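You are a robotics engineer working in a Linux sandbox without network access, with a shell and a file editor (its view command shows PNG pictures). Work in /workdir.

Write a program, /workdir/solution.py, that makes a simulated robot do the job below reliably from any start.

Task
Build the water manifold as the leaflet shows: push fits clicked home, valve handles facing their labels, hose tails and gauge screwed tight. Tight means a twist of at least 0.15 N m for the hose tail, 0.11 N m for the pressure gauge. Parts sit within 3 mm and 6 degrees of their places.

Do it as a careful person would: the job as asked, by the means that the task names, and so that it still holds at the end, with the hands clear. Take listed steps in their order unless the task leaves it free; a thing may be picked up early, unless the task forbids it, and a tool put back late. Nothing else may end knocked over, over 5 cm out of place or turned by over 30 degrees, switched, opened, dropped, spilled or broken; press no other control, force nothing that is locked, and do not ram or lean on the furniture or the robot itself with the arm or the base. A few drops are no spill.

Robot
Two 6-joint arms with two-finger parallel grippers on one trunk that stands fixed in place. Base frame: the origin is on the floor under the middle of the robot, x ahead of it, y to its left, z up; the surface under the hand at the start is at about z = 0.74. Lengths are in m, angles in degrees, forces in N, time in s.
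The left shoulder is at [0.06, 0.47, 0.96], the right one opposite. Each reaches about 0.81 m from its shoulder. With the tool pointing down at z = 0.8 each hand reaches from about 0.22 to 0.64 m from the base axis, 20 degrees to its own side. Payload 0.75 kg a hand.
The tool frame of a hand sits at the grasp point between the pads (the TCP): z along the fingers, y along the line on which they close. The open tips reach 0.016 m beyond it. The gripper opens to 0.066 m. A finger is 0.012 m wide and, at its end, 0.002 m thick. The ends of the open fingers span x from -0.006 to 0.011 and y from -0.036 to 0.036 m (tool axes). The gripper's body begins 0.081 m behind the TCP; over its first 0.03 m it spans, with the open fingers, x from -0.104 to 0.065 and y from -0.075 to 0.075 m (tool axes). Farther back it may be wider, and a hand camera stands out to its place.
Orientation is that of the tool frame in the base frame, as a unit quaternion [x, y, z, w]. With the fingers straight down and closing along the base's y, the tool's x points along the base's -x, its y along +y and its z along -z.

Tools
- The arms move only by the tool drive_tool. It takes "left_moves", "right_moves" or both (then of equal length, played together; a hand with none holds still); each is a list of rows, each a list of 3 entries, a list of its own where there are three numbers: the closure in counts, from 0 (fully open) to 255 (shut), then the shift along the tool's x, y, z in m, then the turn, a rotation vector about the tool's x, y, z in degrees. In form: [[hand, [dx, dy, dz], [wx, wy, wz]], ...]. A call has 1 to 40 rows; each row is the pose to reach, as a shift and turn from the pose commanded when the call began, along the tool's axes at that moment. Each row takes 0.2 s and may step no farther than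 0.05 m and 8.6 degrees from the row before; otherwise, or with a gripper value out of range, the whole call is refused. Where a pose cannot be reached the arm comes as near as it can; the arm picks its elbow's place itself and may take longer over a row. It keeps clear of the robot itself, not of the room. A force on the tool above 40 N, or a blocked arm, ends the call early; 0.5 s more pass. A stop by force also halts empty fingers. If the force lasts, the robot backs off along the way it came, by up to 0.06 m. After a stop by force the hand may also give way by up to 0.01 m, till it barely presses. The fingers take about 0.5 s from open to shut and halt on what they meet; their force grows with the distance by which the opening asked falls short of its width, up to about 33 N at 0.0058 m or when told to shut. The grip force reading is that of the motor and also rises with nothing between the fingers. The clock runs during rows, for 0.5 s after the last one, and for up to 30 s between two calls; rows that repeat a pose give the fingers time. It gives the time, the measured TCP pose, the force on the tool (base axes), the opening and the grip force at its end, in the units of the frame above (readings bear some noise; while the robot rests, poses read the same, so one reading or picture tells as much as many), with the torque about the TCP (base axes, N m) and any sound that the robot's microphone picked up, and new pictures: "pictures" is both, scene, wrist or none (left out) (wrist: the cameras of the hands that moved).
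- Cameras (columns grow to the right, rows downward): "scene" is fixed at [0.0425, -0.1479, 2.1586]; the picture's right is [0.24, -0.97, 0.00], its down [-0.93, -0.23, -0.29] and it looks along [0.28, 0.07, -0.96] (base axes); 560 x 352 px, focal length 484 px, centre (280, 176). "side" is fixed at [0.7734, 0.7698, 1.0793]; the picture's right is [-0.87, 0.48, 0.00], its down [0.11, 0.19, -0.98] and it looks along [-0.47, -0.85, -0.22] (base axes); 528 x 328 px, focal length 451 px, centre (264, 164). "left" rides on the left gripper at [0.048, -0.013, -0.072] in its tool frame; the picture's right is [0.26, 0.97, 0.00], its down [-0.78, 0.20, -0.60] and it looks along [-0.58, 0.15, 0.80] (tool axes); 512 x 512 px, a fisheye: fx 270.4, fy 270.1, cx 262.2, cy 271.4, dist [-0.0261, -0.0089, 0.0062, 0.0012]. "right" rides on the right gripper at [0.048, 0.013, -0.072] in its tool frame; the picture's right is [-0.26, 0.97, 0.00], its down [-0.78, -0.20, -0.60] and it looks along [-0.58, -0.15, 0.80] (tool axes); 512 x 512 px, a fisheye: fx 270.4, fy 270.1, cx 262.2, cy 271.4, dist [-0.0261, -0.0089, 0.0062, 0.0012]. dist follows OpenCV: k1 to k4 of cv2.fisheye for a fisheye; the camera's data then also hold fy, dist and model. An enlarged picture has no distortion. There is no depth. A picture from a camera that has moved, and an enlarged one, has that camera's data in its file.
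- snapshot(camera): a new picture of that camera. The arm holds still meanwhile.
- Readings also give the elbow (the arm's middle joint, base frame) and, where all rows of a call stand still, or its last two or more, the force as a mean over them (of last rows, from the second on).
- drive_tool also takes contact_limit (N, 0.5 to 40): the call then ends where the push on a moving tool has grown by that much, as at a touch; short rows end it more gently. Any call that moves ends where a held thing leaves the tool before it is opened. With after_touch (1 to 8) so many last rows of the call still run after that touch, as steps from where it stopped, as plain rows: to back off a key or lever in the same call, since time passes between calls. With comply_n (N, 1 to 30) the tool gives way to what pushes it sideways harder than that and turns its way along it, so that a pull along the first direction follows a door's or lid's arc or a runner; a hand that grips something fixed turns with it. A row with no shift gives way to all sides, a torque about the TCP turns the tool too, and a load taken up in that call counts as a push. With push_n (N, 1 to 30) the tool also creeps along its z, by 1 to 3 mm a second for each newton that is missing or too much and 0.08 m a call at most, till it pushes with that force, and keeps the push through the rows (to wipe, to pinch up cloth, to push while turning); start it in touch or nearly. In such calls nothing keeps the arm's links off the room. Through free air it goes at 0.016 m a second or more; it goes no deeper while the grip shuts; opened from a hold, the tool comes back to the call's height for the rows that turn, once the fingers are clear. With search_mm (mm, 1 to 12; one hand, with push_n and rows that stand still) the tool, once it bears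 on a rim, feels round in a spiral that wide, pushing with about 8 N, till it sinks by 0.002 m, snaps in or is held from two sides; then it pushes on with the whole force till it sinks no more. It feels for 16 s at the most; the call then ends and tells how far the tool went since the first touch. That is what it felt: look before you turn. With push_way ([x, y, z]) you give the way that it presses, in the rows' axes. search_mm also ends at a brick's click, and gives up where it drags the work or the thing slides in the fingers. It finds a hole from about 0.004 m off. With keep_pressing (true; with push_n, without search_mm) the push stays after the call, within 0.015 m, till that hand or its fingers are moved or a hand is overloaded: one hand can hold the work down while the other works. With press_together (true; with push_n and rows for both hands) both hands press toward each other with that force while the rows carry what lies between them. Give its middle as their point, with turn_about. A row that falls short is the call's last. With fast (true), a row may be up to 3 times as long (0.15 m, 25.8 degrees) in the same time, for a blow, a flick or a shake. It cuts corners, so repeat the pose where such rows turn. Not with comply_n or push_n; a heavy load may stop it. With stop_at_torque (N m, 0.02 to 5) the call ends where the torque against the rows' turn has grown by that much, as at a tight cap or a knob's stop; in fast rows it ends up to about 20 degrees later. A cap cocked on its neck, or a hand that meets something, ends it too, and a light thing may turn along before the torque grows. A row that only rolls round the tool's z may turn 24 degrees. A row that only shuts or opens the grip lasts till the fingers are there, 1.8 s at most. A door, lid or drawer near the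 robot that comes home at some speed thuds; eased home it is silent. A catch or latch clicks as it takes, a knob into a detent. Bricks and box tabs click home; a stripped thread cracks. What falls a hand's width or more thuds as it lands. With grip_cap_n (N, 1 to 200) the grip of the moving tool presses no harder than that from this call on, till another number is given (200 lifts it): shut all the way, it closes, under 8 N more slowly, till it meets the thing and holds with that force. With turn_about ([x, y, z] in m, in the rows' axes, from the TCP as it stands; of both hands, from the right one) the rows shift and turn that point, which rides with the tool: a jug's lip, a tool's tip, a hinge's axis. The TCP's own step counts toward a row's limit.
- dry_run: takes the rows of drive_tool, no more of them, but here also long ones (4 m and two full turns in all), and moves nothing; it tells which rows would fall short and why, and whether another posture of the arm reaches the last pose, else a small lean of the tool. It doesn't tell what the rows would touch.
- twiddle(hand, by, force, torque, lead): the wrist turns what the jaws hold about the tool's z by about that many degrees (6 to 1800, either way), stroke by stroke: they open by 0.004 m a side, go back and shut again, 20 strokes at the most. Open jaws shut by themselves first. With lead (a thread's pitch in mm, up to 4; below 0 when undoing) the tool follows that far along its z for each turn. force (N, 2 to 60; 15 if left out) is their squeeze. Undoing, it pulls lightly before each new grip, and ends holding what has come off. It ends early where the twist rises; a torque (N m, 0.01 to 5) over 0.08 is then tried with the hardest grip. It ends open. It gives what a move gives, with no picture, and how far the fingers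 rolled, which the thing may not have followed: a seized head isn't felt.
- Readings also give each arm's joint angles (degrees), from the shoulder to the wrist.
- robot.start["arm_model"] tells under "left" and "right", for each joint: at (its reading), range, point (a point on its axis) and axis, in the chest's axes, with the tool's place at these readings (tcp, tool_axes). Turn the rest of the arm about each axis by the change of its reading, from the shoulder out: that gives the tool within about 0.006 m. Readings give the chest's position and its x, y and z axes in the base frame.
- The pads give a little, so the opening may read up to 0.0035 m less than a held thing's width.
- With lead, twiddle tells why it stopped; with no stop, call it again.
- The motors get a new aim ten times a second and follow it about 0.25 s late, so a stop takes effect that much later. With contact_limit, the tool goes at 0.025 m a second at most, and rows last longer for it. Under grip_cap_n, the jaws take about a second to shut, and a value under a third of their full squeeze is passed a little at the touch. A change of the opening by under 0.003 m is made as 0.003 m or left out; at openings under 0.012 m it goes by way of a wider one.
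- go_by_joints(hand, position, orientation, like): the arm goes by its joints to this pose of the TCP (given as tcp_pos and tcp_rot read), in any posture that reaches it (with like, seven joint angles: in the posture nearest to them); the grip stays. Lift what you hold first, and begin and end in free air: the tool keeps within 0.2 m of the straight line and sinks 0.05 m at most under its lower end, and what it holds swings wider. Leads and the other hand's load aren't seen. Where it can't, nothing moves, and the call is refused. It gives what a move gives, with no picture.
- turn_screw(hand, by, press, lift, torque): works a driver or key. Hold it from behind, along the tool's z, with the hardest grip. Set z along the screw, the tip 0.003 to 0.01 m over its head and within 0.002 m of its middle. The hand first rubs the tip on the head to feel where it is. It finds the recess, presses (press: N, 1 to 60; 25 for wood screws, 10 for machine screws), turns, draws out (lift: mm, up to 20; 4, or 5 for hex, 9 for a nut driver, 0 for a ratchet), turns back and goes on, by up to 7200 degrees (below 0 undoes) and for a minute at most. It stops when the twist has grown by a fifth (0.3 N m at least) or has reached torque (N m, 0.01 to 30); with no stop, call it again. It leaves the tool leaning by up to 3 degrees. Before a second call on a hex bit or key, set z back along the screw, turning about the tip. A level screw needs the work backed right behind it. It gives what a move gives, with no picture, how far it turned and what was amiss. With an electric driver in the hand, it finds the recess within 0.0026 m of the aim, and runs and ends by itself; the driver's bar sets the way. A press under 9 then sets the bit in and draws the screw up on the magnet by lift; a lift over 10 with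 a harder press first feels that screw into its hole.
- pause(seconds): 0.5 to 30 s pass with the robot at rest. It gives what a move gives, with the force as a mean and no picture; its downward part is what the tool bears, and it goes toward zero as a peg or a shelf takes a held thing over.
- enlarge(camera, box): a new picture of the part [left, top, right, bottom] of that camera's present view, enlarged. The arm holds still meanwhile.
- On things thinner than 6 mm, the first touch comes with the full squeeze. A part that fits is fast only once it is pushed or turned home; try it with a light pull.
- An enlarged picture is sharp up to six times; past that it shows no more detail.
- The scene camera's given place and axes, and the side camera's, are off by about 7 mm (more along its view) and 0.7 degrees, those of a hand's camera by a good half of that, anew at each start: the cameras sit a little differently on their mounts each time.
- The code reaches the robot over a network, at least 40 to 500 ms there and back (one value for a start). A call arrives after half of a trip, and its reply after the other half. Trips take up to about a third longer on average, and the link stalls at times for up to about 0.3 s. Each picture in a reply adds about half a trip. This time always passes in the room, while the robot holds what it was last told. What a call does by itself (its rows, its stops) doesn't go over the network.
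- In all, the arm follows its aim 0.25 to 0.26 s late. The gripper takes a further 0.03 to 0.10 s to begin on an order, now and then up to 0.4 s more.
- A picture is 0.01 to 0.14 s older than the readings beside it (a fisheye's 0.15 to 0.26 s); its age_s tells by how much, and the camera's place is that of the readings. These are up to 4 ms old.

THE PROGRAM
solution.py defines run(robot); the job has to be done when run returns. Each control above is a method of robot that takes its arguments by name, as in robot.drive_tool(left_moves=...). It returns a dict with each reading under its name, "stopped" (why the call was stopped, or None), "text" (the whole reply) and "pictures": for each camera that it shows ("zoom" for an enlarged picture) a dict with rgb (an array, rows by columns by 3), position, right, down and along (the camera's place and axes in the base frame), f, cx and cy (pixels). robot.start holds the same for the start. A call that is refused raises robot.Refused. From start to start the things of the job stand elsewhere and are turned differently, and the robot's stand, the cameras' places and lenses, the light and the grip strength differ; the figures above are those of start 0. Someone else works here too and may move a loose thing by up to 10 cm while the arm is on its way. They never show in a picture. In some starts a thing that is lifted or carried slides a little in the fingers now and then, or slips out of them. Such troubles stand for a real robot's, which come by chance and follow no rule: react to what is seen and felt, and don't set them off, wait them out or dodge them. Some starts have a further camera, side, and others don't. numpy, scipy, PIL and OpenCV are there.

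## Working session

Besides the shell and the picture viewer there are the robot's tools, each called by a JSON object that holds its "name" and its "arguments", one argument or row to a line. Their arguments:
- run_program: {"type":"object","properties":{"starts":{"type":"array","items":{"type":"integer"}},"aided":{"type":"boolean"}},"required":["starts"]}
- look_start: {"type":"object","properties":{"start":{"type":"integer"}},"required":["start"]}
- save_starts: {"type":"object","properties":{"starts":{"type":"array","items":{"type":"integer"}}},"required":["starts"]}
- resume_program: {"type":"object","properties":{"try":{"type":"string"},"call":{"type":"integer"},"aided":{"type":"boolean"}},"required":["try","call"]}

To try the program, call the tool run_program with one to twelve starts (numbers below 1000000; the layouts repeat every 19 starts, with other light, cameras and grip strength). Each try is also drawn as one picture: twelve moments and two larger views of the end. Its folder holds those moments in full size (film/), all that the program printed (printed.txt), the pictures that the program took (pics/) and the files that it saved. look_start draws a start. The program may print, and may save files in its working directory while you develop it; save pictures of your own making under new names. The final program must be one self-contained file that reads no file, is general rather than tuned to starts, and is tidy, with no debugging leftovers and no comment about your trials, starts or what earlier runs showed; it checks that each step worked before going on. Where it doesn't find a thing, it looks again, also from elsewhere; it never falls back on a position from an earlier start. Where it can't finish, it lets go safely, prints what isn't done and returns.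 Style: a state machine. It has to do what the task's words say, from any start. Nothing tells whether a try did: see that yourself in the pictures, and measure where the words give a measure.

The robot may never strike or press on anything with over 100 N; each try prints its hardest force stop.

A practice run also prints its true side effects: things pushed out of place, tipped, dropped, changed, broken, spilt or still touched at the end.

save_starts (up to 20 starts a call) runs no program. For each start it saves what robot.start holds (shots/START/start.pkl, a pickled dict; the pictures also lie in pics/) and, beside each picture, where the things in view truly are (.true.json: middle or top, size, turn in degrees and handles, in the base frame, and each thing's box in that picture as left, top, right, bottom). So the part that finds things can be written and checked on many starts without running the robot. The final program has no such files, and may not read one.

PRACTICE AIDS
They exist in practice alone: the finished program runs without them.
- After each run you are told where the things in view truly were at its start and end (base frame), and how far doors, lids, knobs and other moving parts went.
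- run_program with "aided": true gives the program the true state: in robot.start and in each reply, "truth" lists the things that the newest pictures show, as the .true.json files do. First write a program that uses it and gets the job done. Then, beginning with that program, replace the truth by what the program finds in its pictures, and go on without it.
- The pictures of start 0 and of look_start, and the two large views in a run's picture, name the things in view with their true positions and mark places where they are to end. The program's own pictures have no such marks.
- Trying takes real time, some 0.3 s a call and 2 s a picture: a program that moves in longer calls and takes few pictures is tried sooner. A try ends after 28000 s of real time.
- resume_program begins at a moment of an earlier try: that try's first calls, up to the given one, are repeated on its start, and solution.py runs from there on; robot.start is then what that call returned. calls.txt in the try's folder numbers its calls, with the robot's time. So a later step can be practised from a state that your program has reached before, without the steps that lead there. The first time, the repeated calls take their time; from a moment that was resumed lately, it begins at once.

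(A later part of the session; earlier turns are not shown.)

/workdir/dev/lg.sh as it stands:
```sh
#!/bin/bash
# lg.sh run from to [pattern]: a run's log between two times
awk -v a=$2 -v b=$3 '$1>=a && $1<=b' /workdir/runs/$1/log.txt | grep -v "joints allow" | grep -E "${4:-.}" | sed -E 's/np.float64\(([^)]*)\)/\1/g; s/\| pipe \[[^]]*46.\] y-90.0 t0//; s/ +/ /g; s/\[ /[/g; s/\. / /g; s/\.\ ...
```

{"name": "run_program", "arguments": {
  "starts": [6004,6006,6008,6010,6012,6014,6016,6022],
  "aided": true
}}

```text
start 6004: the program ran to its end; ended at 461 s after 379 calls; force stops 0; side effects: none; picture: runs/038_start6004/film.png
truly, at the start (base frame, m): strainer washer middle [0.349, -0.437, 0.761], turned 147.0 degrees; strainer washer middle [0.567, -0.247, 0.761], turned 163.0 degrees; strainer washer middle [0.363, -0.345, 0.761], turned -136.0 degrees; short riser pipe middle [0.345, 0.218, 0.765], turned -24.0 degrees; red valve middle [0.58, 0.034, 0.768], turned -67.0 degrees; hose tail middle [0.413, 0.263, 0.767], turned 23.0 degrees; medium riser pipe middle [0.291, 0.173, 0.764], turned -38.0 degrees; blue valve middle [0.395, 0.35, 0.768], turned -115.0 degrees; hose tail middle [0.326, 0.021, 0.767], turned -51.0 degrees; long riser pipe middle [0.591, 0.174, 0.764], turned -74.0 degrees; yellow valve middle [0.358, 0.105, 0.768], turned -17.0 degrees; hose tail middle [0.31, -0.339, 0.767], turned 97.0 degrees; gauge adaptor middle [0.37, -0.223, 0.769], turned 29.0 degrees; pressure gauge middle [0.642, -0.31, 0.758], turned 144.0 degrees; manifold pipe middle [0.465, -0.04, 0.786], turned -90.0 degrees; manifold work board middle [0.445, -0.04, 0.752], turned -90.0 degrees
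truly, at the end (base frame, m): strainer washer middle [0.349, -0.437, 0.761], turned 147.0 degrees; strainer washer middle [0.567, -0.247, 0.761], turned 163.0 degrees; strainer washer middle [0.363, -0.345, 0.761], turned -136.0 degrees; short riser pipe middle [0.476, 0.088, 0.829], turned 38.0 degrees; red valve middle [0.643, 0.052, 0.765], turned 27.0 degrees; hose tail middle [0.413, 0.263, 0.767], turned 23.0 degrees; medium riser pipe middle [0.476, 0.003, 0.838], turned -165.0 degrees; blue valve middle [0.468, 0.003, 0.888], turned -89.0 degrees; hose tail middle [0.326, 0.021, 0.767], turned -51.0 degrees; long riser pipe middle [0.476, -0.082, 0.847], turned -177.0 degrees; yellow valve middle [0.468, -0.082, 0.905], turned -87.0 degrees; hose tail middle [0.31, -0.339, 0.767], turned 97.0 degrees; gauge adaptor middle [0.476, -0.167, 0.824], turned -136.0 degrees; pressure gauge middle [0.642, -0.31, 0.758], turned 144.0 degrees
red valve: the left arm was stopped in row 9 (left hand): the held thing left the tool; the commanded pose is now the measured one
red valve: there is no way to take it
red valve: there is no way to take it
red valve: there is no way to take it
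red valve: there is no way to take it
red valve: there is no way to take it
red valve: there is no way to take it
red valve: there is no way to take it
red valve: there is no way to take it
red valve: there is no way to take it
red valve: there is no way to take it
red valve: there is no way to take it
Not done: red valve, strainer washer on the red valve, strainer washer on the blue valve, strainer washer on the yellow valve, hose tail on the yellow valve, hose tail on the blue valve, hose tail on the red valve, pressure gauge

start 6006: the program ran to its end; ended at 1610 s after 1077 calls; force stops 0; side effects: none; picture: runs/038_start6006/film.png
truly, at the start (base frame, m): strainer washer middle [0.593, -0.269, 0.761], turned 94.0 degrees; strainer washer middle [0.418, -0.4, 0.761], turned 114.0 degrees; strainer washer middle [0.354, -0.437, 0.761], turned 116.0 degrees; short riser pipe middle [0.564, 0.342, 0.764], turned 43.0 degrees; red valve middle [0.48, 0.325, 0.768], turned 5.0 degrees; hose tail middle [0.292, -0.121, 0.767], turned 136.0 degrees; medium riser pipe middle [0.477, 0.178, 0.788], turned 72.0 degrees; blue valve middle [0.357, 0.311, 0.768], turned 154.0 degrees; hose tail middle [0.383, -0.172, 0.767], turned -39.0 degrees; long riser pipe middle [0.361, -0.038, 0.765], turned 177.0 degrees; yellow valve middle [0.315, 0.223, 0.768], turned 5.0 degrees; hose tail middle [0.357, -0.223, 0.767], turned 119.0 degrees; gauge adaptor middle [0.392, -0.326, 0.774], turned -15.0 degrees; pressure gauge middle [0.649, -0.301, 0.758], turned -126.0 degrees; manifold pipe middle [0.465, -0.04, 0.786], turned -90.0 degrees; manifold work board middle [0.445, -0.04, 0.752], turned -90.0 degrees
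truly, at the end (base frame, m): strainer washer middle [0.478, 0.088, 0.901], turned 153.0 degrees; strainer washer middle [0.477, 0.002, 0.918], turned 38.0 degrees; strainer washer middle [0.477, -0.082, 0.936], turned 32.0 degrees; short riser pipe middle [0.477, 0.088, 0.829], turned 135.0 degrees; red valve middle [0.469, 0.088, 0.87], turned -90.0 degrees; hose tail middle [0.477, 0.003, 0.934], turned 58.0 degrees; medium riser pipe middle [0.477, 0.003, 0.838], turned 137.0 degrees; blue valve middle [0.469, 0.003, 0.887], turned -90.0 degrees; hose tail middle [0.477, -0.082, 0.952], turned 37.0 degrees; long riser pipe middle [0.477, -0.082, 0.847], turned 155.0 degrees; yellow valve middle [0.469, -0.082, 0.905], turned -89.0 degrees; hose tail middle [0.477, 0.088, 0.917], turned 131.0 degrees; gauge adaptor middle [0.477, -0.167, 0.824], turned -42.0 degrees; pressure gauge middle [0.476, -0.167, 0.856], turned -88.0 degrees
hose tail on the yellow valve: the right arm did not get where it was sent
hose tail on the yellow valve: tight, with a twist of about 0.21 N m
hose tail on the blue valve: tight, with a twist of about 0.21 N m
hose tail on the red valve: tight, with a twist of about 0.26 N m
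pressure gauge: tight, with a twist of about 0.29 N m
The manifold is built.

start 6008: the program ran to its end; ended at 1821 s after 1104 calls; force stops 0; side effects: none; picture: runs/038_start6008/film.png
truly, at the start (base frame, m): strainer washer middle [0.466, -0.378, 0.761], turned -83.0 degrees; strainer washer middle [0.613, -0.156, 0.761], turned -31.0 degrees; strainer washer middle [0.541, -0.212, 0.762], turned 64.0 degrees; short riser pipe middle [0.512, 0.458, 0.753], turned -64.0 degrees; red valve middle [0.677, 0.3, 0.763], turned -1.0 degrees; hose tail middle [0.427, 0.117, 0.767], turned 20.0 degrees; medium riser pipe middle [0.346, 0.209, 0.765], turned 163.0 degrees; blue valve middle [0.633, 0.436, 0.756], turned 89.0 degrees; hose tail middle [0.374, -0.064, 0.767], turned -120.0 degrees; long riser pipe middle [0.402, 0.275, 0.764], turned -59.0 degrees; yellow valve middle [0.629, 0.136, 0.768], turned 82.0 degrees; hose tail middle [0.378, -0.318, 0.767], turned -5.0 degrees; gauge adaptor middle [0.413, -0.19, 0.769], turned 165.0 degrees; pressure gauge middle [0.543, -0.366, 0.772], turned -180.0 degrees; manifold pipe middle [0.515, 0.01, 0.786], turned -90.0 degrees; manifold work board middle [0.495, 0.01, 0.752], turned -90.0 degrees
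truly, at the end (base frame, m): strainer washer middle [0.526, 0.138, 0.901], turned -148.0 degrees; strainer washer middle [0.527, 0.053, 0.918], turned -78.0 degrees; strainer washer middle [0.527, -0.032, 0.936], turned -3.0 degrees; short riser pipe middle [0.527, 0.138, 0.829], turned 12.0 degrees; red valve middle [0.518, 0.137, 0.87], turned -89.0 degrees; hose tail middle [0.527, 0.053, 0.934], turned -159.0 degrees; medium riser pipe middle [0.527, 0.053, 0.838], turned 180.0 degrees; blue valve middle [0.519, 0.053, 0.887], turned -90.0 degrees; hose tail middle [0.527, -0.032, 0.952], turned 31.0 degrees; long riser pipe middle [0.527, -0.032, 0.847], turned -169.0 degrees; yellow valve middle [0.519, -0.032, 0.905], turned -93.0 degrees; hose tail middle [0.526, 0.137, 0.917], turned 116.0 degrees; gauge adaptor middle [0.527, -0.117, 0.824], turned -92.0 degrees; pressure gauge middle [0.526, -0.117, 0.857], turned -35.0 degrees
hose tail on the yellow valve: tight, with a twist of about 0.18 N m
hose tail on the blue valve: tight, with a twist of about 0.19 N m
hose tail on the red valve: tight, with a twist of about 0.17 N m
pressure gauge: tight, with a twist of about 0.22 N m
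The manifold is built.

start 6010: the program ran to its end; ended at 1853 s after 1122 calls; force stops 0; side effects: none; picture: runs/038_start6010/film.png
truly, at the start (base frame, m): strainer washer middle [0.446, -0.309, 0.749], turned -172.0 degrees; strainer washer middle [0.42, -0.007, 0.761], turned 112.0 degrees; strainer washer middle [0.403, -0.052, 0.761], turned -9.0 degrees; short riser pipe middle [0.45, 0.492, 0.764], turned 27.0 degrees; red valve middle [0.546, 0.508, 0.768], turned 16.0 degrees; hose tail middle [0.412, 0.313, 0.767], turned -101.0 degrees; medium riser pipe middle [0.57, 0.424, 0.765], turned -98.0 degrees; blue valve middle [0.367, 0.261, 0.768], turned 117.0 degrees; hose tail middle [0.352, 0.347, 0.767], turned -130.0 degrees; long riser pipe middle [0.634, 0.492, 0.764], turned -176.0 degrees; yellow valve middle [0.623, 0.296, 0.768], turned 48.0 degrees; hose tail middle [0.357, 0.021, 0.767], turned 121.0 degrees; gauge adaptor middle [0.607, -0.063, 0.769], turned 138.0 degrees; pressure gauge middle [0.589, -0.198, 0.77], turned 37.0 degrees; manifold pipe middle [0.515, 0.11, 0.786], turned -90.0 degrees; manifold work board middle [0.495, 0.11, 0.752], turned -90.0 degrees
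truly, at the end (base frame, m): strainer washer middle [0.526, 0.067, 0.936], turned -21.0 degrees; strainer washer middle [0.527, 0.237, 0.901], turned 107.0 degrees; strainer washer middle [0.526, 0.153, 0.918], turned -8.0 degrees; short riser pipe middle [0.527, 0.237, 0.829], turned 90.0 degrees; red valve middle [0.518, 0.237, 0.87], turned -90.0 degrees; hose tail middle [0.527, 0.152, 0.934], turned 114.0 degrees; medium riser pipe middle [0.527, 0.152, 0.838], turned 168.0 degrees; blue valve middle [0.518, 0.152, 0.887], turned -90.0 degrees; hose tail middle [0.526, 0.237, 0.917], turned 59.0 degrees; long riser pipe middle [0.527, 0.067, 0.847], turned 165.0 degrees; yellow valve middle [0.518, 0.067, 0.905], turned -91.0 degrees; hose tail middle [0.526, 0.067, 0.952], turned -173.0 degrees; gauge adaptor middle [0.526, -0.018, 0.824], turned -177.0 degrees; pressure gauge middle [0.525, -0.018, 0.857], turned -20.0 degrees
yellow valve: the left arm was stopped in row 7 (left hand): the held thing left the tool; the commanded pose is now the measured one
yellow valve: there is no way to take it
yellow valve: the yellow valve is not seen in the hand
yellow valve: the yellow valve is not where it was seen
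yellow valve: the yellow valve is not where it was seen
yellow valve: there is no way to take it
yellow valve: the yellow valve is not where it was seen
yellow valve: the fingers did not close on the yellow valve
hose tail on the yellow valve: tight, with a twist of about 0.20 N m
hose tail on the blue valve: tight, with a twist of about 0.20 N m
hose tail on the red valve: tight, with a twist of about 0.24 N m
pressure gauge: tight, with a twist of about 0.21 N m
The manifold is built.

start 6012: the program ran to its end; ended at 2054 s after 993 calls; force stops 0; side effects: none; picture: runs/038_start6012/film.png
truly, at the start (base frame, m): strainer washer middle [0.572, -0.154, 0.761], turned -112.0 degrees; strainer washer middle [0.29, -0.2, 0.761], turned 153.0 degrees; strainer washer middle [0.271, -0.12, 0.75], turned -146.0 degrees; short riser pipe middle [0.605, 0.258, 0.764], turned -32.0 degrees; red valve middle [0.328, 0.19, 0.768], turned 10.0 degrees; hose tail middle [0.288, 0.06, 0.767], turned -101.0 degrees; medium riser pipe middle [0.577, 0.093, 0.765], turned -47.0 degrees; blue valve middle [0.318, 0.319, 0.768], turned -22.0 degrees; hose tail middle [0.29, -0.038, 0.767], turned 169.0 degrees; long riser pipe middle [0.632, 0.176, 0.76], turned -149.0 degrees; yellow valve middle [0.473, 0.422, 0.761], turned 102.0 degrees; hose tail middle [0.358, -0.288, 0.767], turned 44.0 degrees; gauge adaptor middle [0.358, -0.193, 0.769], turned 105.0 degrees; pressure gauge middle [0.573, -0.305, 0.77], turned 109.0 degrees; manifold pipe middle [0.465, 0.01, 0.786], turned -90.0 degrees; manifold work board middle [0.445, 0.01, 0.752], turned -90.0 degrees
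truly, at the end (base frame, m): strainer washer middle [0.476, 0.053, 0.918], turned -167.0 degrees; strainer washer middle [0.477, 0.138, 0.901], turned 146.0 degrees; strainer washer middle [0.478, -0.032, 0.936], turned 20.0 degrees; short riser pipe middle [0.477, 0.138, 0.829], turned 90.0 degrees; red valve middle [0.469, 0.138, 0.87], turned -90.0 degrees; hose tail middle [0.477, 0.053, 0.934], turned 149.0 degrees; medium riser pipe middle [0.477, 0.053, 0.838], turned -148.0 degrees; blue valve middle [0.469, 0.053, 0.887], turned -90.0 degrees; hose tail middle [0.477, -0.032, 0.952], turned 68.0 degrees; long riser pipe middle [0.477, -0.032, 0.847], turned -46.0 degrees; yellow valve middle [0.469, -0.032, 0.905], turned -90.0 degrees; hose tail middle [0.477, 0.137, 0.917], turned 36.0 degrees; gauge adaptor middle [0.476, -0.117, 0.824], turned -113.0 degrees; pressure gauge middle [0.476, -0.117, 0.857], turned 115.0 degrees
hose tail on the yellow valve: tight, with a twist of about 0.18 N m
hose tail on the blue valve: tight, with a twist of about 0.19 N m
hose tail on the red valve: tight, with a twist of about 0.22 N m
pressure gauge: tight, with a twist of about 0.27 N m
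The manifold is built.

start 6014: the program ran to its end; ended at 1892 s after 976 calls; force stops 0; side effects: none; picture: runs/038_start6014/film.png
truly, at the start (base frame, m): strainer washer middle [0.431, -0.152, 0.761], turned -169.0 degrees; strainer washer middle [0.402, -0.203, 0.761], turned -42.0 degrees; strainer washer middle [0.41, -0.293, 0.761], turned -140.0 degrees; short riser pipe middle [0.425, 0.191, 0.765], turned 81.0 degrees; red valve middle [0.391, 0.479, 0.765], turned 83.0 degrees; hose tail middle [0.305, 0.106, 0.755], turned 172.0 degrees; medium riser pipe middle [0.507, 0.558, 0.753], turned 75.0 degrees; blue valve middle [0.345, 0.352, 0.768], turned 56.0 degrees; hose tail middle [0.326, -0.081, 0.761], turned -149.0 degrees; long riser pipe middle [0.384, 0.248, 0.765], turned 69.0 degrees; yellow valve middle [0.615, 0.176, 0.768], turned -76.0 degrees; hose tail middle [0.368, 0.194, 0.767], turned 36.0 degrees; gauge adaptor middle [0.46, -0.26, 0.774], turned -90.0 degrees; pressure gauge middle [0.503, -0.334, 0.77], turned 0.0 degrees; manifold pipe middle [0.515, 0.06, 0.786], turned -90.0 degrees; manifold work board middle [0.495, 0.06, 0.752], turned -90.0 degrees
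truly, at the end (base frame, m): strainer washer middle [0.526, 0.188, 0.901], turned -178.0 degrees; strainer washer middle [0.527, 0.018, 0.936], turned -80.0 degrees; strainer washer middle [0.527, 0.104, 0.918], turned 46.0 degrees; short riser pipe middle [0.526, 0.188, 0.829], turned -171.0 degrees; red valve middle [0.518, 0.188, 0.87], turned -90.0 degrees; hose tail middle [0.526, 0.188, 0.917], turned 71.0 degrees; medium riser pipe middle [0.526, 0.103, 0.838], turned -88.0 degrees; blue valve middle [0.518, 0.103, 0.887], turned -90.0 degrees; hose tail middle [0.526, 0.018, 0.952], turned 175.0 degrees; long riser pipe middle [0.526, 0.018, 0.847], turned 135.0 degrees; yellow valve middle [0.518, 0.018, 0.906], turned -90.0 degrees; hose tail middle [0.526, 0.103, 0.934], turned 87.0 degrees; gauge adaptor middle [0.526, -0.067, 0.824], turned 136.0 degrees; pressure gauge middle [0.525, -0.067, 0.857], turned -57.0 degrees
strainer washer on the blue valve: the right arm was stopped in row 6 (right hand): the held thing left the tool; the commanded pose is now the measured one
hose tail on the yellow valve: tight, with a twist of about 0.18 N m
hose tail on the blue valve: tight, with a twist of about 0.21 N m
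hose tail on the red valve: tight, with a twist of about 0.27 N m
pressure gauge: tight, with a twist of about 0.24 N m
The manifold is built.

start 6016: the program ran to its end; ended at 1779 s after 1130 calls; force stops 0; side effects: none; picture: runs/038_start6016/film.png
truly, at the start (base frame, m): strainer washer middle [0.347, -0.22, 0.761], turned -10.0 degrees; strainer washer middle [0.363, -0.41, 0.761], turned 9.0 degrees; strainer washer middle [0.363, -0.164, 0.761], turned -48.0 degrees; short riser pipe middle [0.39, 0.099, 0.765], turned -123.0 degrees; red valve middle [0.612, 0.247, 0.768], turned 49.0 degrees; hose tail middle [0.329, 0.22, 0.761], turned 140.0 degrees; medium riser pipe middle [0.384, 0.276, 0.765], turned 46.0 degrees; blue valve middle [0.634, 0.037, 0.768], turned -160.0 degrees; hose tail middle [0.307, -0.103, 0.755], turned -153.0 degrees; long riser pipe middle [0.575, 0.369, 0.753], turned -121.0 degrees; yellow valve middle [0.314, 0.101, 0.761], turned -176.0 degrees; hose tail middle [0.345, -0.269, 0.767], turned 151.0 degrees; gauge adaptor middle [0.644, -0.305, 0.769], turned -93.0 degrees; pressure gauge middle [0.649, -0.352, 0.77], turned 94.0 degrees; manifold pipe middle [0.515, -0.09, 0.786], turned -90.0 degrees; manifold work board middle [0.495, -0.09, 0.752], turned -90.0 degrees
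truly, at the end (base frame, m): strainer washer middle [0.526, -0.048, 0.918], turned 31.0 degrees; strainer washer middle [0.527, -0.133, 0.936], turned -62.0 degrees; strainer washer middle [0.528, 0.037, 0.901], turned -5.0 degrees; short riser pipe middle [0.527, 0.037, 0.829], turned 174.0 degrees; red valve middle [0.519, 0.037, 0.87], turned -90.0 degrees; hose tail middle [0.527, 0.037, 0.917], turned 149.0 degrees; medium riser pipe middle [0.527, -0.048, 0.838], turned 148.0 degrees; blue valve middle [0.519, -0.048, 0.887], turned -89.0 degrees; hose tail middle [0.527, -0.048, 0.934], turned 147.0 degrees; long riser pipe middle [0.527, -0.133, 0.847], turned -107.0 degrees; yellow valve middle [0.519, -0.133, 0.905], turned -89.0 degrees; hose tail middle [0.527, -0.133, 0.952], turned 132.0 degrees; gauge adaptor middle [0.527, -0.218, 0.824], turned 155.0 degrees; pressure gauge middle [0.526, -0.218, 0.857], turned 160.0 degrees
hose tail on the yellow valve: tight, with a twist of about 0.19 N m
hose tail on the blue valve: tight, with a twist of about 0.23 N m
hose tail on the red valve: tight, with a twist of about 0.19 N m
pressure gauge: tight, with a twist of about 0.23 N m
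The manifold is built.

start 6022: the program ran to its end; ended at 2098 s after 1331 calls; force stops 0; side effects: none; picture: runs/038_start6022/film.png
truly, at the start (base frame, m): strainer washer middle [0.367, -0.284, 0.761], turned 28.0 degrees; strainer washer middle [0.321, -0.18, 0.75], turned 136.0 degrees; strainer washer middle [0.377, -0.218, 0.761], turned 33.0 degrees; short riser pipe middle [0.62, 0.351, 0.765], turned 29.0 degrees; red valve middle [0.356, 0.348, 0.768], turned -22.0 degrees; hose tail middle [0.537, 0.379, 0.767], turned -42.0 degrees; medium riser pipe middle [0.472, 0.366, 0.765], turned 1.0 degrees; blue valve middle [0.65, 0.148, 0.768], turned -48.0 degrees; hose tail middle [0.402, 0.165, 0.767], turned -179.0 degrees; long riser pipe middle [0.336, 0.136, 0.764], turned 54.0 degrees; yellow valve middle [0.643, 0.264, 0.772], turned 33.0 degrees; hose tail middle [0.375, -0.033, 0.767], turned -45.0 degrees; gauge adaptor middle [0.388, -0.133, 0.769], turned -169.0 degrees; pressure gauge middle [0.539, -0.354, 0.77], turned -179.0 degrees; manifold pipe middle [0.515, 0.01, 0.786], turned -90.0 degrees; manifold work board middle [0.495, 0.01, 0.752], turned -90.0 degrees
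truly, at the end (base frame, m): strainer washer middle [0.526, 0.138, 0.901], turned -33.0 degrees; strainer washer middle [0.526, -0.033, 0.936], turned -8.0 degrees; strainer washer middle [0.527, 0.053, 0.918], turned 67.0 degrees; short riser pipe middle [0.527, 0.137, 0.829], turned 174.0 degrees; red valve middle [0.519, 0.137, 0.87], turned -90.0 degrees; hose tail middle [0.527, 0.137, 0.917], turned 103.0 degrees; medium riser pipe middle [0.527, 0.052, 0.838], turned 139.0 degrees; blue valve middle [0.519, 0.052, 0.887], turned -90.0 degrees; hose tail middle [0.527, 0.052, 0.934], turned 136.0 degrees; long riser pipe middle [0.527, -0.033, 0.847], turned -162.0 degrees; yellow valve middle [0.518, -0.033, 0.905], turned -88.0 degrees; hose tail middle [0.526, -0.033, 0.952], turned 172.0 degrees; gauge adaptor middle [0.526, -0.118, 0.824], turned -87.0 degrees; pressure gauge middle [0.525, -0.118, 0.857], turned 89.0 degrees
strainer washer on the red valve: the right arm was stopped in row 6 (right hand): the held thing left the tool; the commanded pose is now the measured one
hose tail on the yellow valve: tight, with a twist of about 0.18 N m
hose tail on the blue valve: tight, with a twist of about 0.18 N m
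hose tail on the red valve: tight, with a twist of about 0.23 N m
pressure gauge: tight, with a twist of about 0.24 N m
The manifold is built.
```

```bash
cd /workdir; grep -n "TROUBLE" runs/038_start6004/log.txt | head -3; bash dev/lg.sh 038_start6004 150 470 "TROUBLE|==|survey|pick |held|STOP|path|TEXT|locate" | head -90; ls runs/038_start6004
```

```text
161: 227.9 TROUBLE the left arm was stopped in row 9 (left hand): the held thing left the tool; the commanded pose is now the measured one
168: 231.8 TROUBLE there is no way to take it
175: 231.8 TROUBLE there is no way to take it
 151.1 == leg gauge adaptor 3.8 right True [-95 -183 29] [12 -128 62]
 151.1 ## pick gauge adaptor
 160.8 locate gauge adaptor [(1.64, 0.92)] 0.72 [0.4 -0.1 0.1] [0 0 -0.1]
 166.8 pick gauge adaptor right width 0.0334 0.032 32.7
 168.6 held gauge adaptor 0.96 272 [1.2 -0 0.7] [0.3 0.2 -1.1]
 168.6 path 2 top 0.18 0.1
 179.3 held gauge adaptor 0.93 189 [-0 -0 0.1] [0 0.3 -0 ]
 187.1 TEXT heard: snap
 191.9 == leg red valve 10.7 left True [113 81 31] [12 128 99]
 191.9 ## pick red valve
 214.7 locate red valve [(1.38, 0.79)] 0.6 [-0.5 0.2 1.3] [-0.8 -0 0.2]
 222.9 pick red valve left width 0.0334 0.0318 32.9
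 224.5 held red valve 0.8 348 [-0.5 0.2 -1.1] [0.2 -0.1 -1.3]
 224.5 path 2 top 0.22 0.0
 227.9 STOP stopped in row 9 (left hand): the held thing left the tool; the commanded pose is now the measured one
 227.9 TROUBLE the left arm was stopped in row 9 (left hand): the held thing left the tool; the commanded pose is now the measured one
 229.1 ## survey red valve
 231.8 survey 14 missing []
 231.8 TROUBLE there is no way to take it
 231.8 ## survey red valve
 231.8 survey 14 missing []
 231.8 TROUBLE there is no way to take it
 231.8 ## survey red valve
 231.8 survey 14 missing []
 231.8 == leg blue valve 6.1 left True [-67 397 31] [12 42 116]
 231.8 ## pick blue valve
 267.1 locate blue valve [(1.38, 0.83)] 0.55 [-0.4 -0.7 1.2] [-2.6 2.4 -0.4]
 274.3 pick blue valve left width 0.039 0.0367 33.1
 276.0 held blue valve 0.81 432 [-0.9 0.2 6.1] [-0.1 0.6 -0 ]
 276.0 path 2 top 0.24 0.1
 286.6 held blue valve 0.86 280 [0 -0.1 0.1] [0.1 -0.2 -0 ]
 298.8 TEXT heard: snap
 346.3 == leg yellow valve 5.4 right True [-114 147 32] [12 -42 134]
 346.3 ## pick yellow valve
 354.6 locate yellow valve [(1.54, 0.84)] 0.7 [-0.7 -0.2 0.5] [0.6 0.4 0.1]
 360.0 pick yellow valve right width 0.0258 0.0241 33.0
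 361.8 held yellow valve 0.83 428 [0.3 -0.2 -1 ] [-0.6 -0.5 0.5]
 361.8 path 3 top 0.27 0.1
 374.9 held yellow valve 0.75 341 [0.1 -0 -0.1] [-0.1 -0 -0.1]
 387.6 TEXT heard: snap
 397.9 TROUBLE there is no way to take it
 400.0 ## survey red valve
 402.2 survey 14 missing []
 402.2 TROUBLE there is no way to take it
 402.2 ## survey red valve
 402.2 survey 14 missing []
 402.2 TROUBLE there is no way to take it
 402.2 ## survey red valve
 402.2 survey 14 missing []
 402.2 TROUBLE there is no way to take it
 402.2 ## survey red valve
 402.2 survey 14 missing []
 402.2 TROUBLE there is no way to take it
 402.2 ## survey red valve
 402.2 survey 14 missing []
 402.2 TROUBLE there is no way to take it
 402.2 ## survey red valve
 402.2 survey 14 missing []
 402.2 TROUBLE there is no way to take it
 402.2 ## survey red valve
 402.2 survey 14 missing []
 402.2 TROUBLE there is no way to take it
 402.2 ## survey red valve
 402.2 survey 14 missing []
 402.2 TROUBLE there is no way to take it
 402.2 ## survey red valve
 402.2 survey 14 missing []
calls.pkl
calls.txt
ck0.pkl
ck1.pkl
ck2.pkl
ck3.pkl
ck4.pkl
ck5.pkl
ck6.pkl
film
film.png
log.txt
pics
printed.txt
solution.py
trouble228.pkl
trouble232.pkl
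trouble398.pkl
trouble402.pkl
```

View /workdir/runs/038_start6004/film.png

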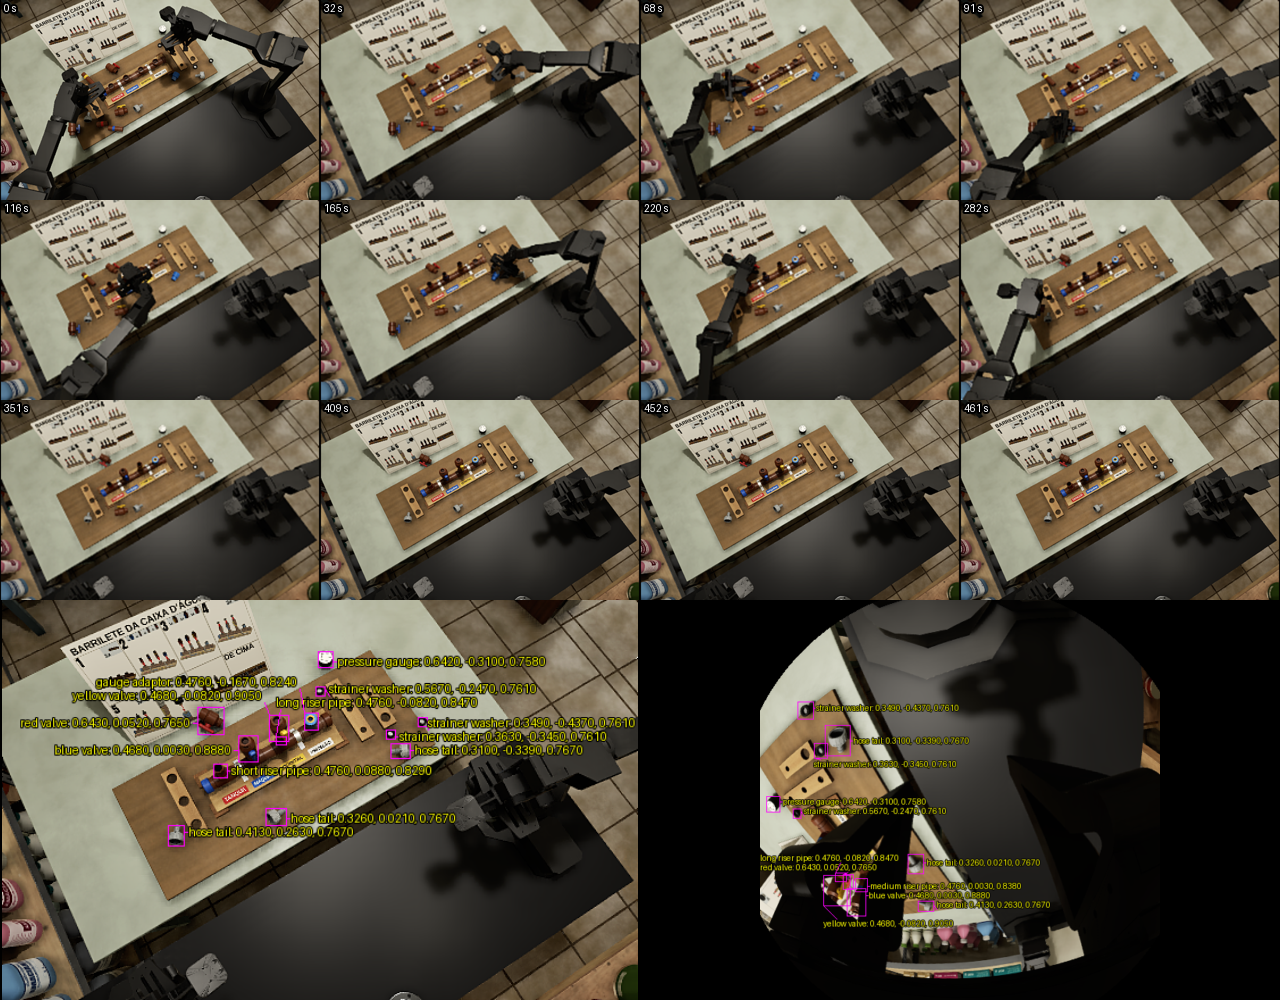

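```bash
cd /workdir && cat src/50_planning.py
```

```text
# ---------------------------------------------------------------------------------- planning
BACK_OFF, LIFT = 0.055, 0.045       # the straight ways to and from a grip
FAR = 0.03                          # a gap wider than this is as good as any
LEAST_GAP = -1.8 * MM               # where nothing else will do, a finger may scrape along something
FINGER_GAPS = (0.008, 0.004)        # between an open finger and the part, at each side
AZIMUTHS = np.arange(0, 360, 15.0)
LEANS = (0, 15, 30, 40, 50, 58, 66, 75, 85, 95, 108, 117, 127, 140, 160, 180)
PLATFORM = box((-400, 205), (-620, 620), (0, 855))      # the robot's own, in the base frame


class Part:
    """One part, where it is, and how far it has got: loose, held, laid (in its place) or fast."""

    def __init__(self, kind, T, *others):
        self.kind, self.T, self.state, self.solids = kind, T, 'loose', kind.solids
        self.others = others        # poses that would look much the same from where it was seen
        self.tried = False          # whether a try at its socket has shown which end is which

    @property
    def middle(self):
        return apply(self.T, self.kind.middle)

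    @property
    def is_aloft(self):
        """Whether it is up on the manifold."""
        return self.middle[2] > SOCKET_TOP * MM - 0.005

    @property
    def mouth(self):
        return apply(self.T, [0, 0, self.kind.length])

    def blocks(self):
        return [block.moved(self.T) for block in self.kind.blocks]


Leg = collections.namedtuple('Leg', 'cost part arm place')      # one arm takes one part to one place


def part_spheres(kind, in_hand):
    """A group of spheres, like those of the hand, for a part that it holds."""
    spheres = [(0, 0, z, kind.radius + 2 * MM) for z in np.linspace(6 * MM, kind.length - 6 * MM, 5)]
    if not kind.is_round:
        spheres += [(-0.03, 0, z, 0.01) for z in (0.018, 0.033, 0.048)]
    spheres = np.array(spheres)
    return np.c_[apply(in_hand, spheres[:, :3]), spheres[:, 3], np.zeros(len(spheres))]


def clearance(tools, opening, blocks, groups=HAND):
    """The least gap between the blocks and the hand at each of these poses."""
    gaps = np.full(len(tools), FAR)
    if not len(tools):
        return gaps
    position, axes = tools[:, :3, 3], np.ascontiguousarray(np.swapaxes(tools[:, :3, :3], 1, 2))
    blocks = [b for b in blocks if b.distance(position[::1 + len(tools) // 400]).min() < 0.3]
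    for group in groups:
        centre = group[:, :3].mean(0)
        size = (norm(group[:, :3] - centre, axis=1) + group[:, 3]).max()
        origin = position + axes[:, 1] * np.reshape(group[0, 4] * opening / 2, (-1, 1))
        middles = origin + centre @ axes
        for block in blocks:
            i = np.flatnonzero((block.distance(middles) - size < gaps) & (gaps > -4 * MM))
            if len(i):
                points = origin[i, None] + group[:, :3] @ axes[i]
                found = block.distance(points.reshape(-1, 3)).reshape(len(i), -1) - group[:, 3]
                gaps[i] = np.minimum(gaps[i], found.min(1))
    return gaps


def forearm_clearance(arm, q, blocks):
    frames = joint_frames(arm.side, q + arm.offsets)
    elbow, wrist = (apply(inv(arm.board), frames[k][:, :3, 3]) for k in (2, 3))
    points = np.concatenate([wrist + t * (elbow - wrist) for t in (0.15, 0.35, 0.6)])
    tall = [b for b in blocks if b.frame[2, 3] + norm(b.half) > 0.09]
    return np.min([b.distance(points) for b in tall], 0).reshape(3, -1).min(0) - 0.04


def gap_cost(gap):
    scrape = np.where(gap < 0, 7 - 6000 * gap, 0)
    return np.where(gap > LEAST_GAP, 3 * np.exp(-np.maximum(gap, 0) / 0.0025) + scrape, np.inf)


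def turning_cost(angle):
    return np.where(np.abs(wrap(angle)) < 1, 0, 2 + np.abs(wrap(angle)) / 90)


def joint_cost(q):
    """How near joint angles are to a limit, to full stretch or to the wrist's singularity."""
    pitch = np.abs(q[..., 4])
    cost = (np.maximum(48 - q[..., 2], 0) / 14) ** 2 + (np.maximum(25 - pitch, 0) / 14) ** 2
    cost += (np.maximum(np.abs(q[..., [3, 5]]) - 140, 0) ** 2).sum(-1) / 900 + 0.4 * (q[..., 4] < 0)
    return np.where(((q > LOWEST) & (q < HIGHEST)).all(-1) & (pitch > LEAST_PITCH), cost, np.inf)


def posture_costs(arm, tools, ways):
    """The cost of reaching each tool pose and the poses on the ways from it, and the joints for it."""
    cost, joints = np.full(len(tools), np.inf), np.zeros((len(tools), 6))
    wrist = apply(arm.board, tools[:, :3, 3] - HAND_LENGTH * tools[:, :3, 2])
    i = np.flatnonzero((norm(wrist - SHOULDER[arm.side], axis=1) < 0.604) & (wrist[:, 0] > 0.13))
    plain = arm.joints(np.stack([tools[i]] + [way(tools[i]) for way in ways]), False)
    flipped = wrap((plain + arm.offsets) * [1, 1, 1, 1, -1, 1] + [0, 0, 0, 180, 0, 180]) - arm.offsets
    for q in (plain, flipped):
        each = joint_cost(q)
        smooth = (np.abs(q - q[0]).max((0, 2), initial=0) < 50) & (q[..., 4] * q[0, :, 4] > 0).all(0)
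        total = np.where(smooth, 0.6 * each[0] + 0.4 * each.max(0), np.inf)
        better = total < cost[i]
        cost[i[better]], joints[i[better]] = total[better], q[0, better]
    return cost, joints


def backed_off(tools):
    return tools @ shift(z=-BACK_OFF)


def lifted(tools):
    return shift(z=LIFT) @ tools


def pad_point(back):
    """The middle of the pads, so far from the TCP toward the tips."""
    return shift(2.5 * MM + 0.1 * back, 0, back)


def open_width(width, gap):
    return np.minimum(width + 2 * gap, WIDEST)


class Grips:
    """The ways to hold a kind of part: tool poses in its frame, by style and by azimuth about its axis."""

    def __init__(self, kind):
        styles = [(*station, lean, roll, back) for station in kind.stations for lean in LEANS
                  for roll in (0, 180) for back in kind.backs]
        if kind.family in ('riser', 'adaptor') and kind.length < WIDEST - 0.008:      # by its ends, as a last resort
            styles += [(kind.length / 2, kind.length / 2, 6, 90, roll, back) for roll in (90, -90) for back in kind.backs]
        z, radius, cost, self.lean, self.roll, back = np.transpose(styles)
        self.width = 2 * radius
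        held = tool_turn(AZIMUTHS, self.lean[:, None], self.roll[:, None])
        self.poses = shift(z=z[:, None]) @ held @ inv(pad_point(back))[:, None]
        n = 1 if kind.is_round else len(AZIMUTHS)
        tools, width = self.poses[:, :n].reshape(-1, 4, 4), np.repeat(self.width, n)
        gap = np.full(len(tools), -FAR)
        i = np.flatnonzero(clearance(tools, width + 0.002, kind.blocks, FACES) > 0.5 * MM)
        gap[i] = np.min([clearance(tools[i] @ shift(z=-k * 0.012), width[i] + 0.008, kind.blocks) for k in range(3)], 0)
        near = np.where(gap > -0.5 * MM, gap_cost(gap + 0.5 * MM), np.inf)
        self.cost = (cost + (back / 0.01) ** 2 / 2)[:, None] + near.reshape(-1, n) + 0 * AZIMUTHS
        self.usable = np.isfinite(self.cost).any(1, keepdims=True)
        self.blind = (1.5 * (self.roll > 0) * (self.lean > 10) + 0.4 * (self.lean < 25))[:, None]     # a poor view
        self.feeble = 6 * (self.width < 0.02)[:, None]      # too narrow to twist with


class Planner:
    """Chooses grips, places to set parts down and paths, clear of everything known."""

    def __init__(self, arms):
        self.arms = arms
        self.parts = []
        self.leaflet = []
        self.mirages = []       # parts that were not where they had been seen
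        self.last = None        # the style of the grip that was planned last
        self.grips = {kind: Grips(kind) for kind in KINDS if kind not in VALVES}
        self.grips.update(dict.fromkeys(VALVES, Grips(VALVES[0])))

    def obstacles(self, *spared):
        """All but the supports, grown a little: a finger may brush a support, but nothing else."""
        blocks = FIXTURES[len(SUPPORTS):] + self.leaflet + [PLATFORM.moved(inv(self.arms[0].board))]
        blocks += [b for part in self.parts if part not in spared and part.state != 'held' for b in part.blocks()]
        return [Block(b.frame, b.half + 1.5 * MM, b.is_round) for b in blocks]

    def hold_costs(self, arm, tools, width, blocks, ways=(backed_off, lifted)):
        """For tool poses that hold a part so wide: their cost, their joints and how wide to open there."""
        cost, joints = posture_costs(arm, tools, ways)
        width, opening = np.full(len(tools), width), np.zeros(len(tools))
        i = np.flatnonzero(np.isfinite(cost))
        shut = clearance(tools[i], width[i], SUPPORTS + blocks)
        cost[i[shut <= LEAST_GAP]] = np.inf
        i, shut = i[shut > LEAST_GAP], shut[shut > LEAST_GAP]
        if len(i):
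            shut = np.minimum(shut, forearm_clearance(arm, joints[i], blocks))
        best = np.full(len(i), np.inf)
        for extra, gap in zip((0, 0.8), FINGER_GAPS):
            k = np.flatnonzero(best > extra + gap_cost(shut))
            wide, at = open_width(width[i[k]], gap), tools[i[k]]
            free = np.minimum(shut[k], clearance(at, wide, SUPPORTS + blocks))
            for back in (0.015, 0.035):
                free = np.minimum(free, clearance(at @ shift(z=-back), wide, blocks))
            total = extra + gap_cost(free)
            better = total < best[k]
            best[k[better]], opening[i[k[better]]] = total[better], wide[better]
        cost[i] += best
        return cost + 3 * tools[:, 2, 1] ** 2 + np.maximum(tools[:, 2, 2] + 0.45, 0), joints, opening

    def grip_costs(self, arm, kind, places, blocks, wanted, **options):
        """Tables by place, style and azimuth: the cost of the wanted grips, their joints and their opening."""
        grips, index = self.grips[kind], []
        for n, place in enumerate(places):
            up = place[2] @ grips.poses
            lowest = np.min([up @ point for point in ((0.054, 0, -0.076, 1), (-0.1, 0, -0.111, 1))], 0)
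            style, azimuth = np.nonzero(wanted & (up[..., 2] < 0.4) & (np.abs(up[..., 1]) < 0.75) & (lowest > 0.018))
            index.append(np.c_[0 * style + n, style, azimuth])
        n, style, azimuth = index = tuple(np.vstack(index).T)
        tools = np.array(places)[n] @ grips.poses[style, azimuth]
        shape = (len(places),) + grips.cost.shape
        tables = np.full(shape, np.inf, np.float32), np.zeros(shape + (6,), np.float32), np.zeros(shape, np.float32)
        for table, values in zip(tables, self.hold_costs(arm, tools, grips.width[style], blocks, **options)):
            table[index] = values
        return tables

    def pick_costs(self, arm, kind, places, blocks, wanted=True):
        """Costs by what stays the same while a part is carried: a round part's azimuth does not."""
        own = self.grips[kind].cost
        table = self.grip_costs(arm, kind, places, blocks, wanted & np.isfinite(own))[0] + own
        return table.min(-1, keepdims=True) if kind.is_round else table

    def fit_costs(self, arm, kind, goal, blocks):
        """The same for a part's place in the manifold, where a valve may still be turned."""
        grips = self.grips[kind]
        table = self.grip_costs(arm, kind, [goal], blocks, grips.usable)[0][0] + grips.blind
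        if kind.is_round:
            return (table + grips.cost).min(-1, keepdims=True)
        return grips.cost + (table[:, None] + turning_cost(AZIMUTHS - AZIMUTHS[:, None])).min(-1)

    @staticmethod
    def spots(blocks):
        """Free places on the board, spread along it, each with the room around it."""
        x, y = np.meshgrid(np.arange(-0.16, 0.125, 0.01), np.arange(-0.37, 0.375, 0.01))
        points = np.c_[x.ravel(), y.ravel(), np.full(x.size, (BOARD_TOP + 9) * MM)]
        room = np.min([b.distance(points) for b in SUPPORTS[2:] + blocks], 0)
        room = np.minimum(room, 0.035 + np.minimum(0.165 - np.abs(points[:, 0] + 0.02), 0.4 - np.abs(points[:, 1])))
        worth = np.minimum(room, 0.075) - 0.012 * (points[:, 0] > 0.06) - 0.02 * np.abs(points[:, 1])
        spots = []
        while len(spots) < 7 and worth.max() > 0:
            k = worth.argmax()
            spots.append((shift(*points[k, :2], BOARD_TOP * MM), room[k]))
            worth[norm(points - points[k], axis=1) < 0.085] = 0
        return spots

    def rests(self, part, blocks):
        """Ways to set a part down for a new grip, and a cost for each."""
        kind, rests = part.kind, []
        for spot, room in self.spots(blocks):
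            if room > np.hypot(*kind.corners[:, :2].T).max() + 0.008:
                stand = {'riser': 0.6, 'washer': 0.3, 'gauge': 0.8}.get(kind.family, 0)
                rests += [(spot @ rz(yaw) @ kind.upright, stand) for yaw in AZIMUTHS[::24 if kind.is_round else 2]]
            if room > np.hypot(kind.length / 2, kind.radius) + 0.012:
                lying = min(kind.lying, key=lambda T: norm(T[2, :3] - part.T[2, :3]))
                rolls_off = 3 * kind.is_round * (spot[0, 3] < -0.125) * np.sin(rad(AZIMUTHS[::3])) ** 2
                rests += [(spot @ rz(yaw) @ lying, 0.5 + 4 * (kind is WASHER) + cost)
                          for yaw, cost in zip(AZIMUTHS[::3], rolls_off)]
        return [T for T, _ in rests], np.array([cost for _, cost in rests])

    def least_pick_cost(self, part, blocks):
        return min(self.pick_costs(arm, part.kind, [part.T], blocks).min() for arm in self.arms)

    def route(self, part, goal, spared=(), later=None):
        """The first leg of the cheapest way to bring a part to the goal, with up to two new grips.

        With later, the part is first set down where it can still be taken once these blocks are there."""
        kind, blocks, regrip = part.kind, self.obstacles(part, *spared), 3.0
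        picks = [self.pick_costs(arm, kind, [part.T], blocks)[0] for arm in self.arms]
        best = Leg(np.inf, part, None, None)
        if not any(np.isfinite(pick).any() for pick in picks):
            return best
        blocks = blocks + (later or [])
        fits = [self.fit_costs(arm, kind, goal, blocks) for arm in self.arms]
        for arm, pick, fit in zip(self.arms, picks, fits):
            if later is None and (pick + fit).min() < best.cost:
                best = Leg((pick + fit).min(), part, arm, goal)
        places, extra = self.rests(part, blocks)
        for regrips in (1, 2):
            if best.cost < regrip * regrips + 2.5 or not places:
                break
            rests = [self.pick_costs(arm, kind, places, blocks, np.isfinite(pick) | np.isfinite(fit) | (regrips > 1))
                     for arm, pick, fit in zip(self.arms, picks, fits)]
            onward = extra + regrip + np.min([(rest + fit).min((1, 2)) for rest, fit in zip(rests, fits)], 0)
            if regrips > 1:
                onward = extra + regrip + np.min([(rest + (rest + onward[:, None, None]).min(0)).min((1, 2))
                                                  for rest in rests], 0)
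            for arm, pick, rest in zip(self.arms, picks, rests):
                total = (pick + rest).min((1, 2)) + onward
                if total.min() < best.cost:
                    best = Leg(total.min(), part, arm, places[total.argmin()])
        return best

    def grip(self, arm, part, place, fitting, near=None):
        """The best grip that takes a part to that place: tool pose, joints, width and opening."""
        kind, blocks = part.kind, self.obstacles(part)
        grips = self.grips[kind]
        put = self.fit_costs(arm, kind, place, blocks) if fitting else self.pick_costs(arm, kind, [place], blocks)[0]
        cost, joints, opening = (table[0] for table in
                                 self.grip_costs(arm, kind, [part.T], blocks, np.isfinite(put + grips.cost)))
        total = cost + grips.cost + put + (0 if near is None else np.abs(joints - near).max(-1) / 40)
        key = np.unravel_index(total.argmin(), total.shape)
        if not np.isfinite(total[key]):
            return None
        self.last = grips, key[0]
        return part.T @ grips.poses[key], joints[key].astype(float), grips.width[key[0]], float(opening[key])

    def regret(self):
        """Makes the last grip, and those like it, less likely to be chosen again."""
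        if self.last:
            grips, style = self.last
            grips.cost[(grips.lean == grips.lean[style]) & (grips.roll == grips.roll[style])] += 1.5
        self.last = None

    def placing(self, arm, part, in_hand, width, place, fitting):
        """How to hold a part at a place, given how it sits in the hand: cost, tool pose, joints and opening."""
        turns = np.arange(0, 360, 5.0) if part.kind.is_round or fitting else np.zeros(1)
        tools = place @ rz(turns) @ inv(in_hand)
        cost, joints, opening = self.hold_costs(arm, tools, width, self.obstacles(part))
        k = (cost + (0 if part.kind.is_round else turning_cost(turns))).argmin()
        return cost[k], tools[k], joints[k], opening[k]

    def stroke(self, part, angle):
        """The best grip to turn a standing part about its axis by the angle, or as far as one stroke goes.

        Gives the arm, the tool's pose, its joints, the width, the opening and the stroke's angle."""
        grips, best = self.grips[part.kind], (np.inf, None)
        step, needed = int(np.sign(angle)), int(np.ceil(abs(angle) / AZIMUTHS[1]))
        for arm in self.arms:
            cost, joints, opening = (table[0] for table in self.grip_costs(
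                arm, part.kind, [part.T], self.obstacles(part), grips.usable & (grips.lean[:, None] < 100),
                ways=(backed_off,)))
            smooth = np.abs(np.roll(joints, -step, 1) - joints).max(-1) < 40
            worst, narrowest = cost, opening
            for k in range(1, min(needed, 16) + 1):
                worst = np.where(np.roll(smooth, (1 - k) * step, 1), np.maximum(worst, np.roll(cost, -k * step, 1)), np.inf)
                narrowest = np.minimum(narrowest, np.roll(opening, -k * step, 1))
                total = worst + grips.cost + grips.blind + grips.feeble + 1.5 * np.log2(np.ceil(needed / k))
                key = np.unravel_index(total.argmin(), total.shape)
                if total[key] < best[0]:
                    self.last = grips, key[0]
                    best = total[key], (arm, part.T @ grips.poses[key], joints[key].astype(float), grips.width[key[0]],
                                        float(narrowest[key]), step * min(abs(angle), k * AZIMUTHS[1]))
        return best[1]

    def viewpoint(self, arm, target, azimuth, lean, distance):
        """The cost and the joints of a view of a point, with the fingers pointing at it about that way."""
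        turns = tool_turn(AZIMUTHS, np.arange(0, 61, 15.0)[:, None]).reshape(-1, 4, 4)
        tools, blocks = shift(*target) @ turns @ shift(z=-distance), SUPPORTS + self.obstacles()
        cost, joints = posture_costs(arm, tools, ())
        gap = np.minimum(clearance(tools, WIDEST, blocks), forearm_clearance(arm, joints, blocks))
        cost += gap_cost(gap - 0.02) + angle_between(tools[:, :3, 2], tool_turn(azimuth, lean)[:3, 2]) / 20
        return cost.min(), joints[cost.argmin()]

    def path(self, arm, goal, load=()):
        """Joint angles to go by, from where the arm is to the goal; load holds a held part's spheres.

        The legs between random postures are taken for free until the most promising ones have been checked."""
        blocks, groups, random = SUPPORTS + self.obstacles(), HAND + list(load), np.random.default_rng(0)
        ends = np.array([arm.q, goal])

        def room(q):
            tools = arm.tool(q)
            gap = np.minimum(clearance(tools, arm.opening, blocks, groups), forearm_clearance(arm, q, blocks))
            return tools[:, :3, 3], gap

        def risk(tcp):
            """Of losing a part that slips out there."""
            beyond = (tcp[..., 0] < -0.19) | (np.abs(tcp[..., 1]) > 0.45)
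            return bool(load) * (2500 * np.maximum(tcp[..., 2] - 0.08, 0) + 1000 * beyond)

        def fine(tcp, gap):
            near = end_gaps - 0.2 * np.abs(end_gaps) - 2 * MM + 0.2 * norm(tcp[..., None, :] - end_points, axis=-1)
            return gap > np.minimum(near.min(-1), 0.022)

        end_points, end_gaps = room(ends)
        for count in (60, 250, 600):
            nodes = np.vstack([ends, self.waypoints(arm, ends, count, random)])
            tcp, gap = room(nodes)
            nodes, tcp = nodes[fine(tcp, gap)], tcp[fine(tcp, gap)]
            length = norm(tcp - tcp[:, None], axis=2)
            graph = 30 + np.abs(nodes - nodes[:, None]).max(2) + length * (100 + 0.8 * risk((tcp + tcp[:, None]) / 2))
            checked = np.eye(len(nodes), dtype=bool)
            for _ in range(40):
                far, before = dijkstra(graph, indices=[0, 1], return_predecessors=True)
                if np.isinf(far[1, 0]):
                    break
                stops = [0]
                while stops[-1] != 1:
                    stops.append(before[1, stops[-1]])
                if checked[stops[:-1], stops[1:]].all():
                    return nodes[stops[1:]]
                promise = np.where(checked, np.inf, far[0, :, None] + graph + far[1])
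                a, b = np.unravel_index(np.argsort(promise, axis=None)[:60], graph.shape)
                t = np.linspace(0, 1, 25)[:, None, None]
                way, gap = room((nodes[a] + t * (nodes[b] - nodes[a])).reshape(-1, 6))
                way, gap = way.reshape(len(t), -1, 3), gap.reshape(len(t), -1)
                free = fine(way, gap).all(0) & (norm(way - way[0] - t * (way[-1] - way[0]), axis=2).max(0) < 0.17)
                free &= way[..., 2].min(0) > np.minimum(way[0, :, 2], way[-1, :, 2]) - 0.035
                cost = 30 + np.abs(nodes[a] - nodes[b]).max(1) + 3000 * (FAR - gap.mean(0))
                cost += (norm(np.diff(way, axis=0), axis=2) * (100 + risk(way[1:]))).sum(0)
                graph[a, b] = graph[b, a] = np.where(free, cost, np.inf)
                checked[a, b] = checked[b, a] = True
        raise Trouble(f'no free path for the {arm.side} arm')

    @staticmethod
    def waypoints(arm, ends, count, random):
        """Postures above both ends of a way, drawn in toward the shoulder, and strewn about between them."""
        t = np.clip(random.uniform(-0.3, 1.3, (count, 1)), 0, 1)
        q = ends[0] + t * (ends[1] - ends[0])
        q[:, 3:] += random.normal(0, 30, (count, 3)) * random.random((count, 1))
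        tools, (a, b) = arm.tool(q), arm.tool(ends)[:, :3, 3]
        tools[:, :3, 3] = a + t * (b - a) + random.normal(0, 0.08, (count, 3)) * random.random((count, 1))
        tools[:, 2, 3] = random.uniform(0.07, 0.36, count)
        found = [arm.joints(tools, q[:, 4] < 0)]
        for end in ends:
            found.append(arm.joints(shift(z=np.array([0.03, 0.06, 0.12, 0.2])) @ arm.tool(end), end[4] < 0))
            found.append([np.r_[end[0], -12, 100, wrist] for wrist in (end[3:], (0, 60, 0))])
        found = np.vstack(found)
        return found[np.isfinite(joint_cost(found))]
```

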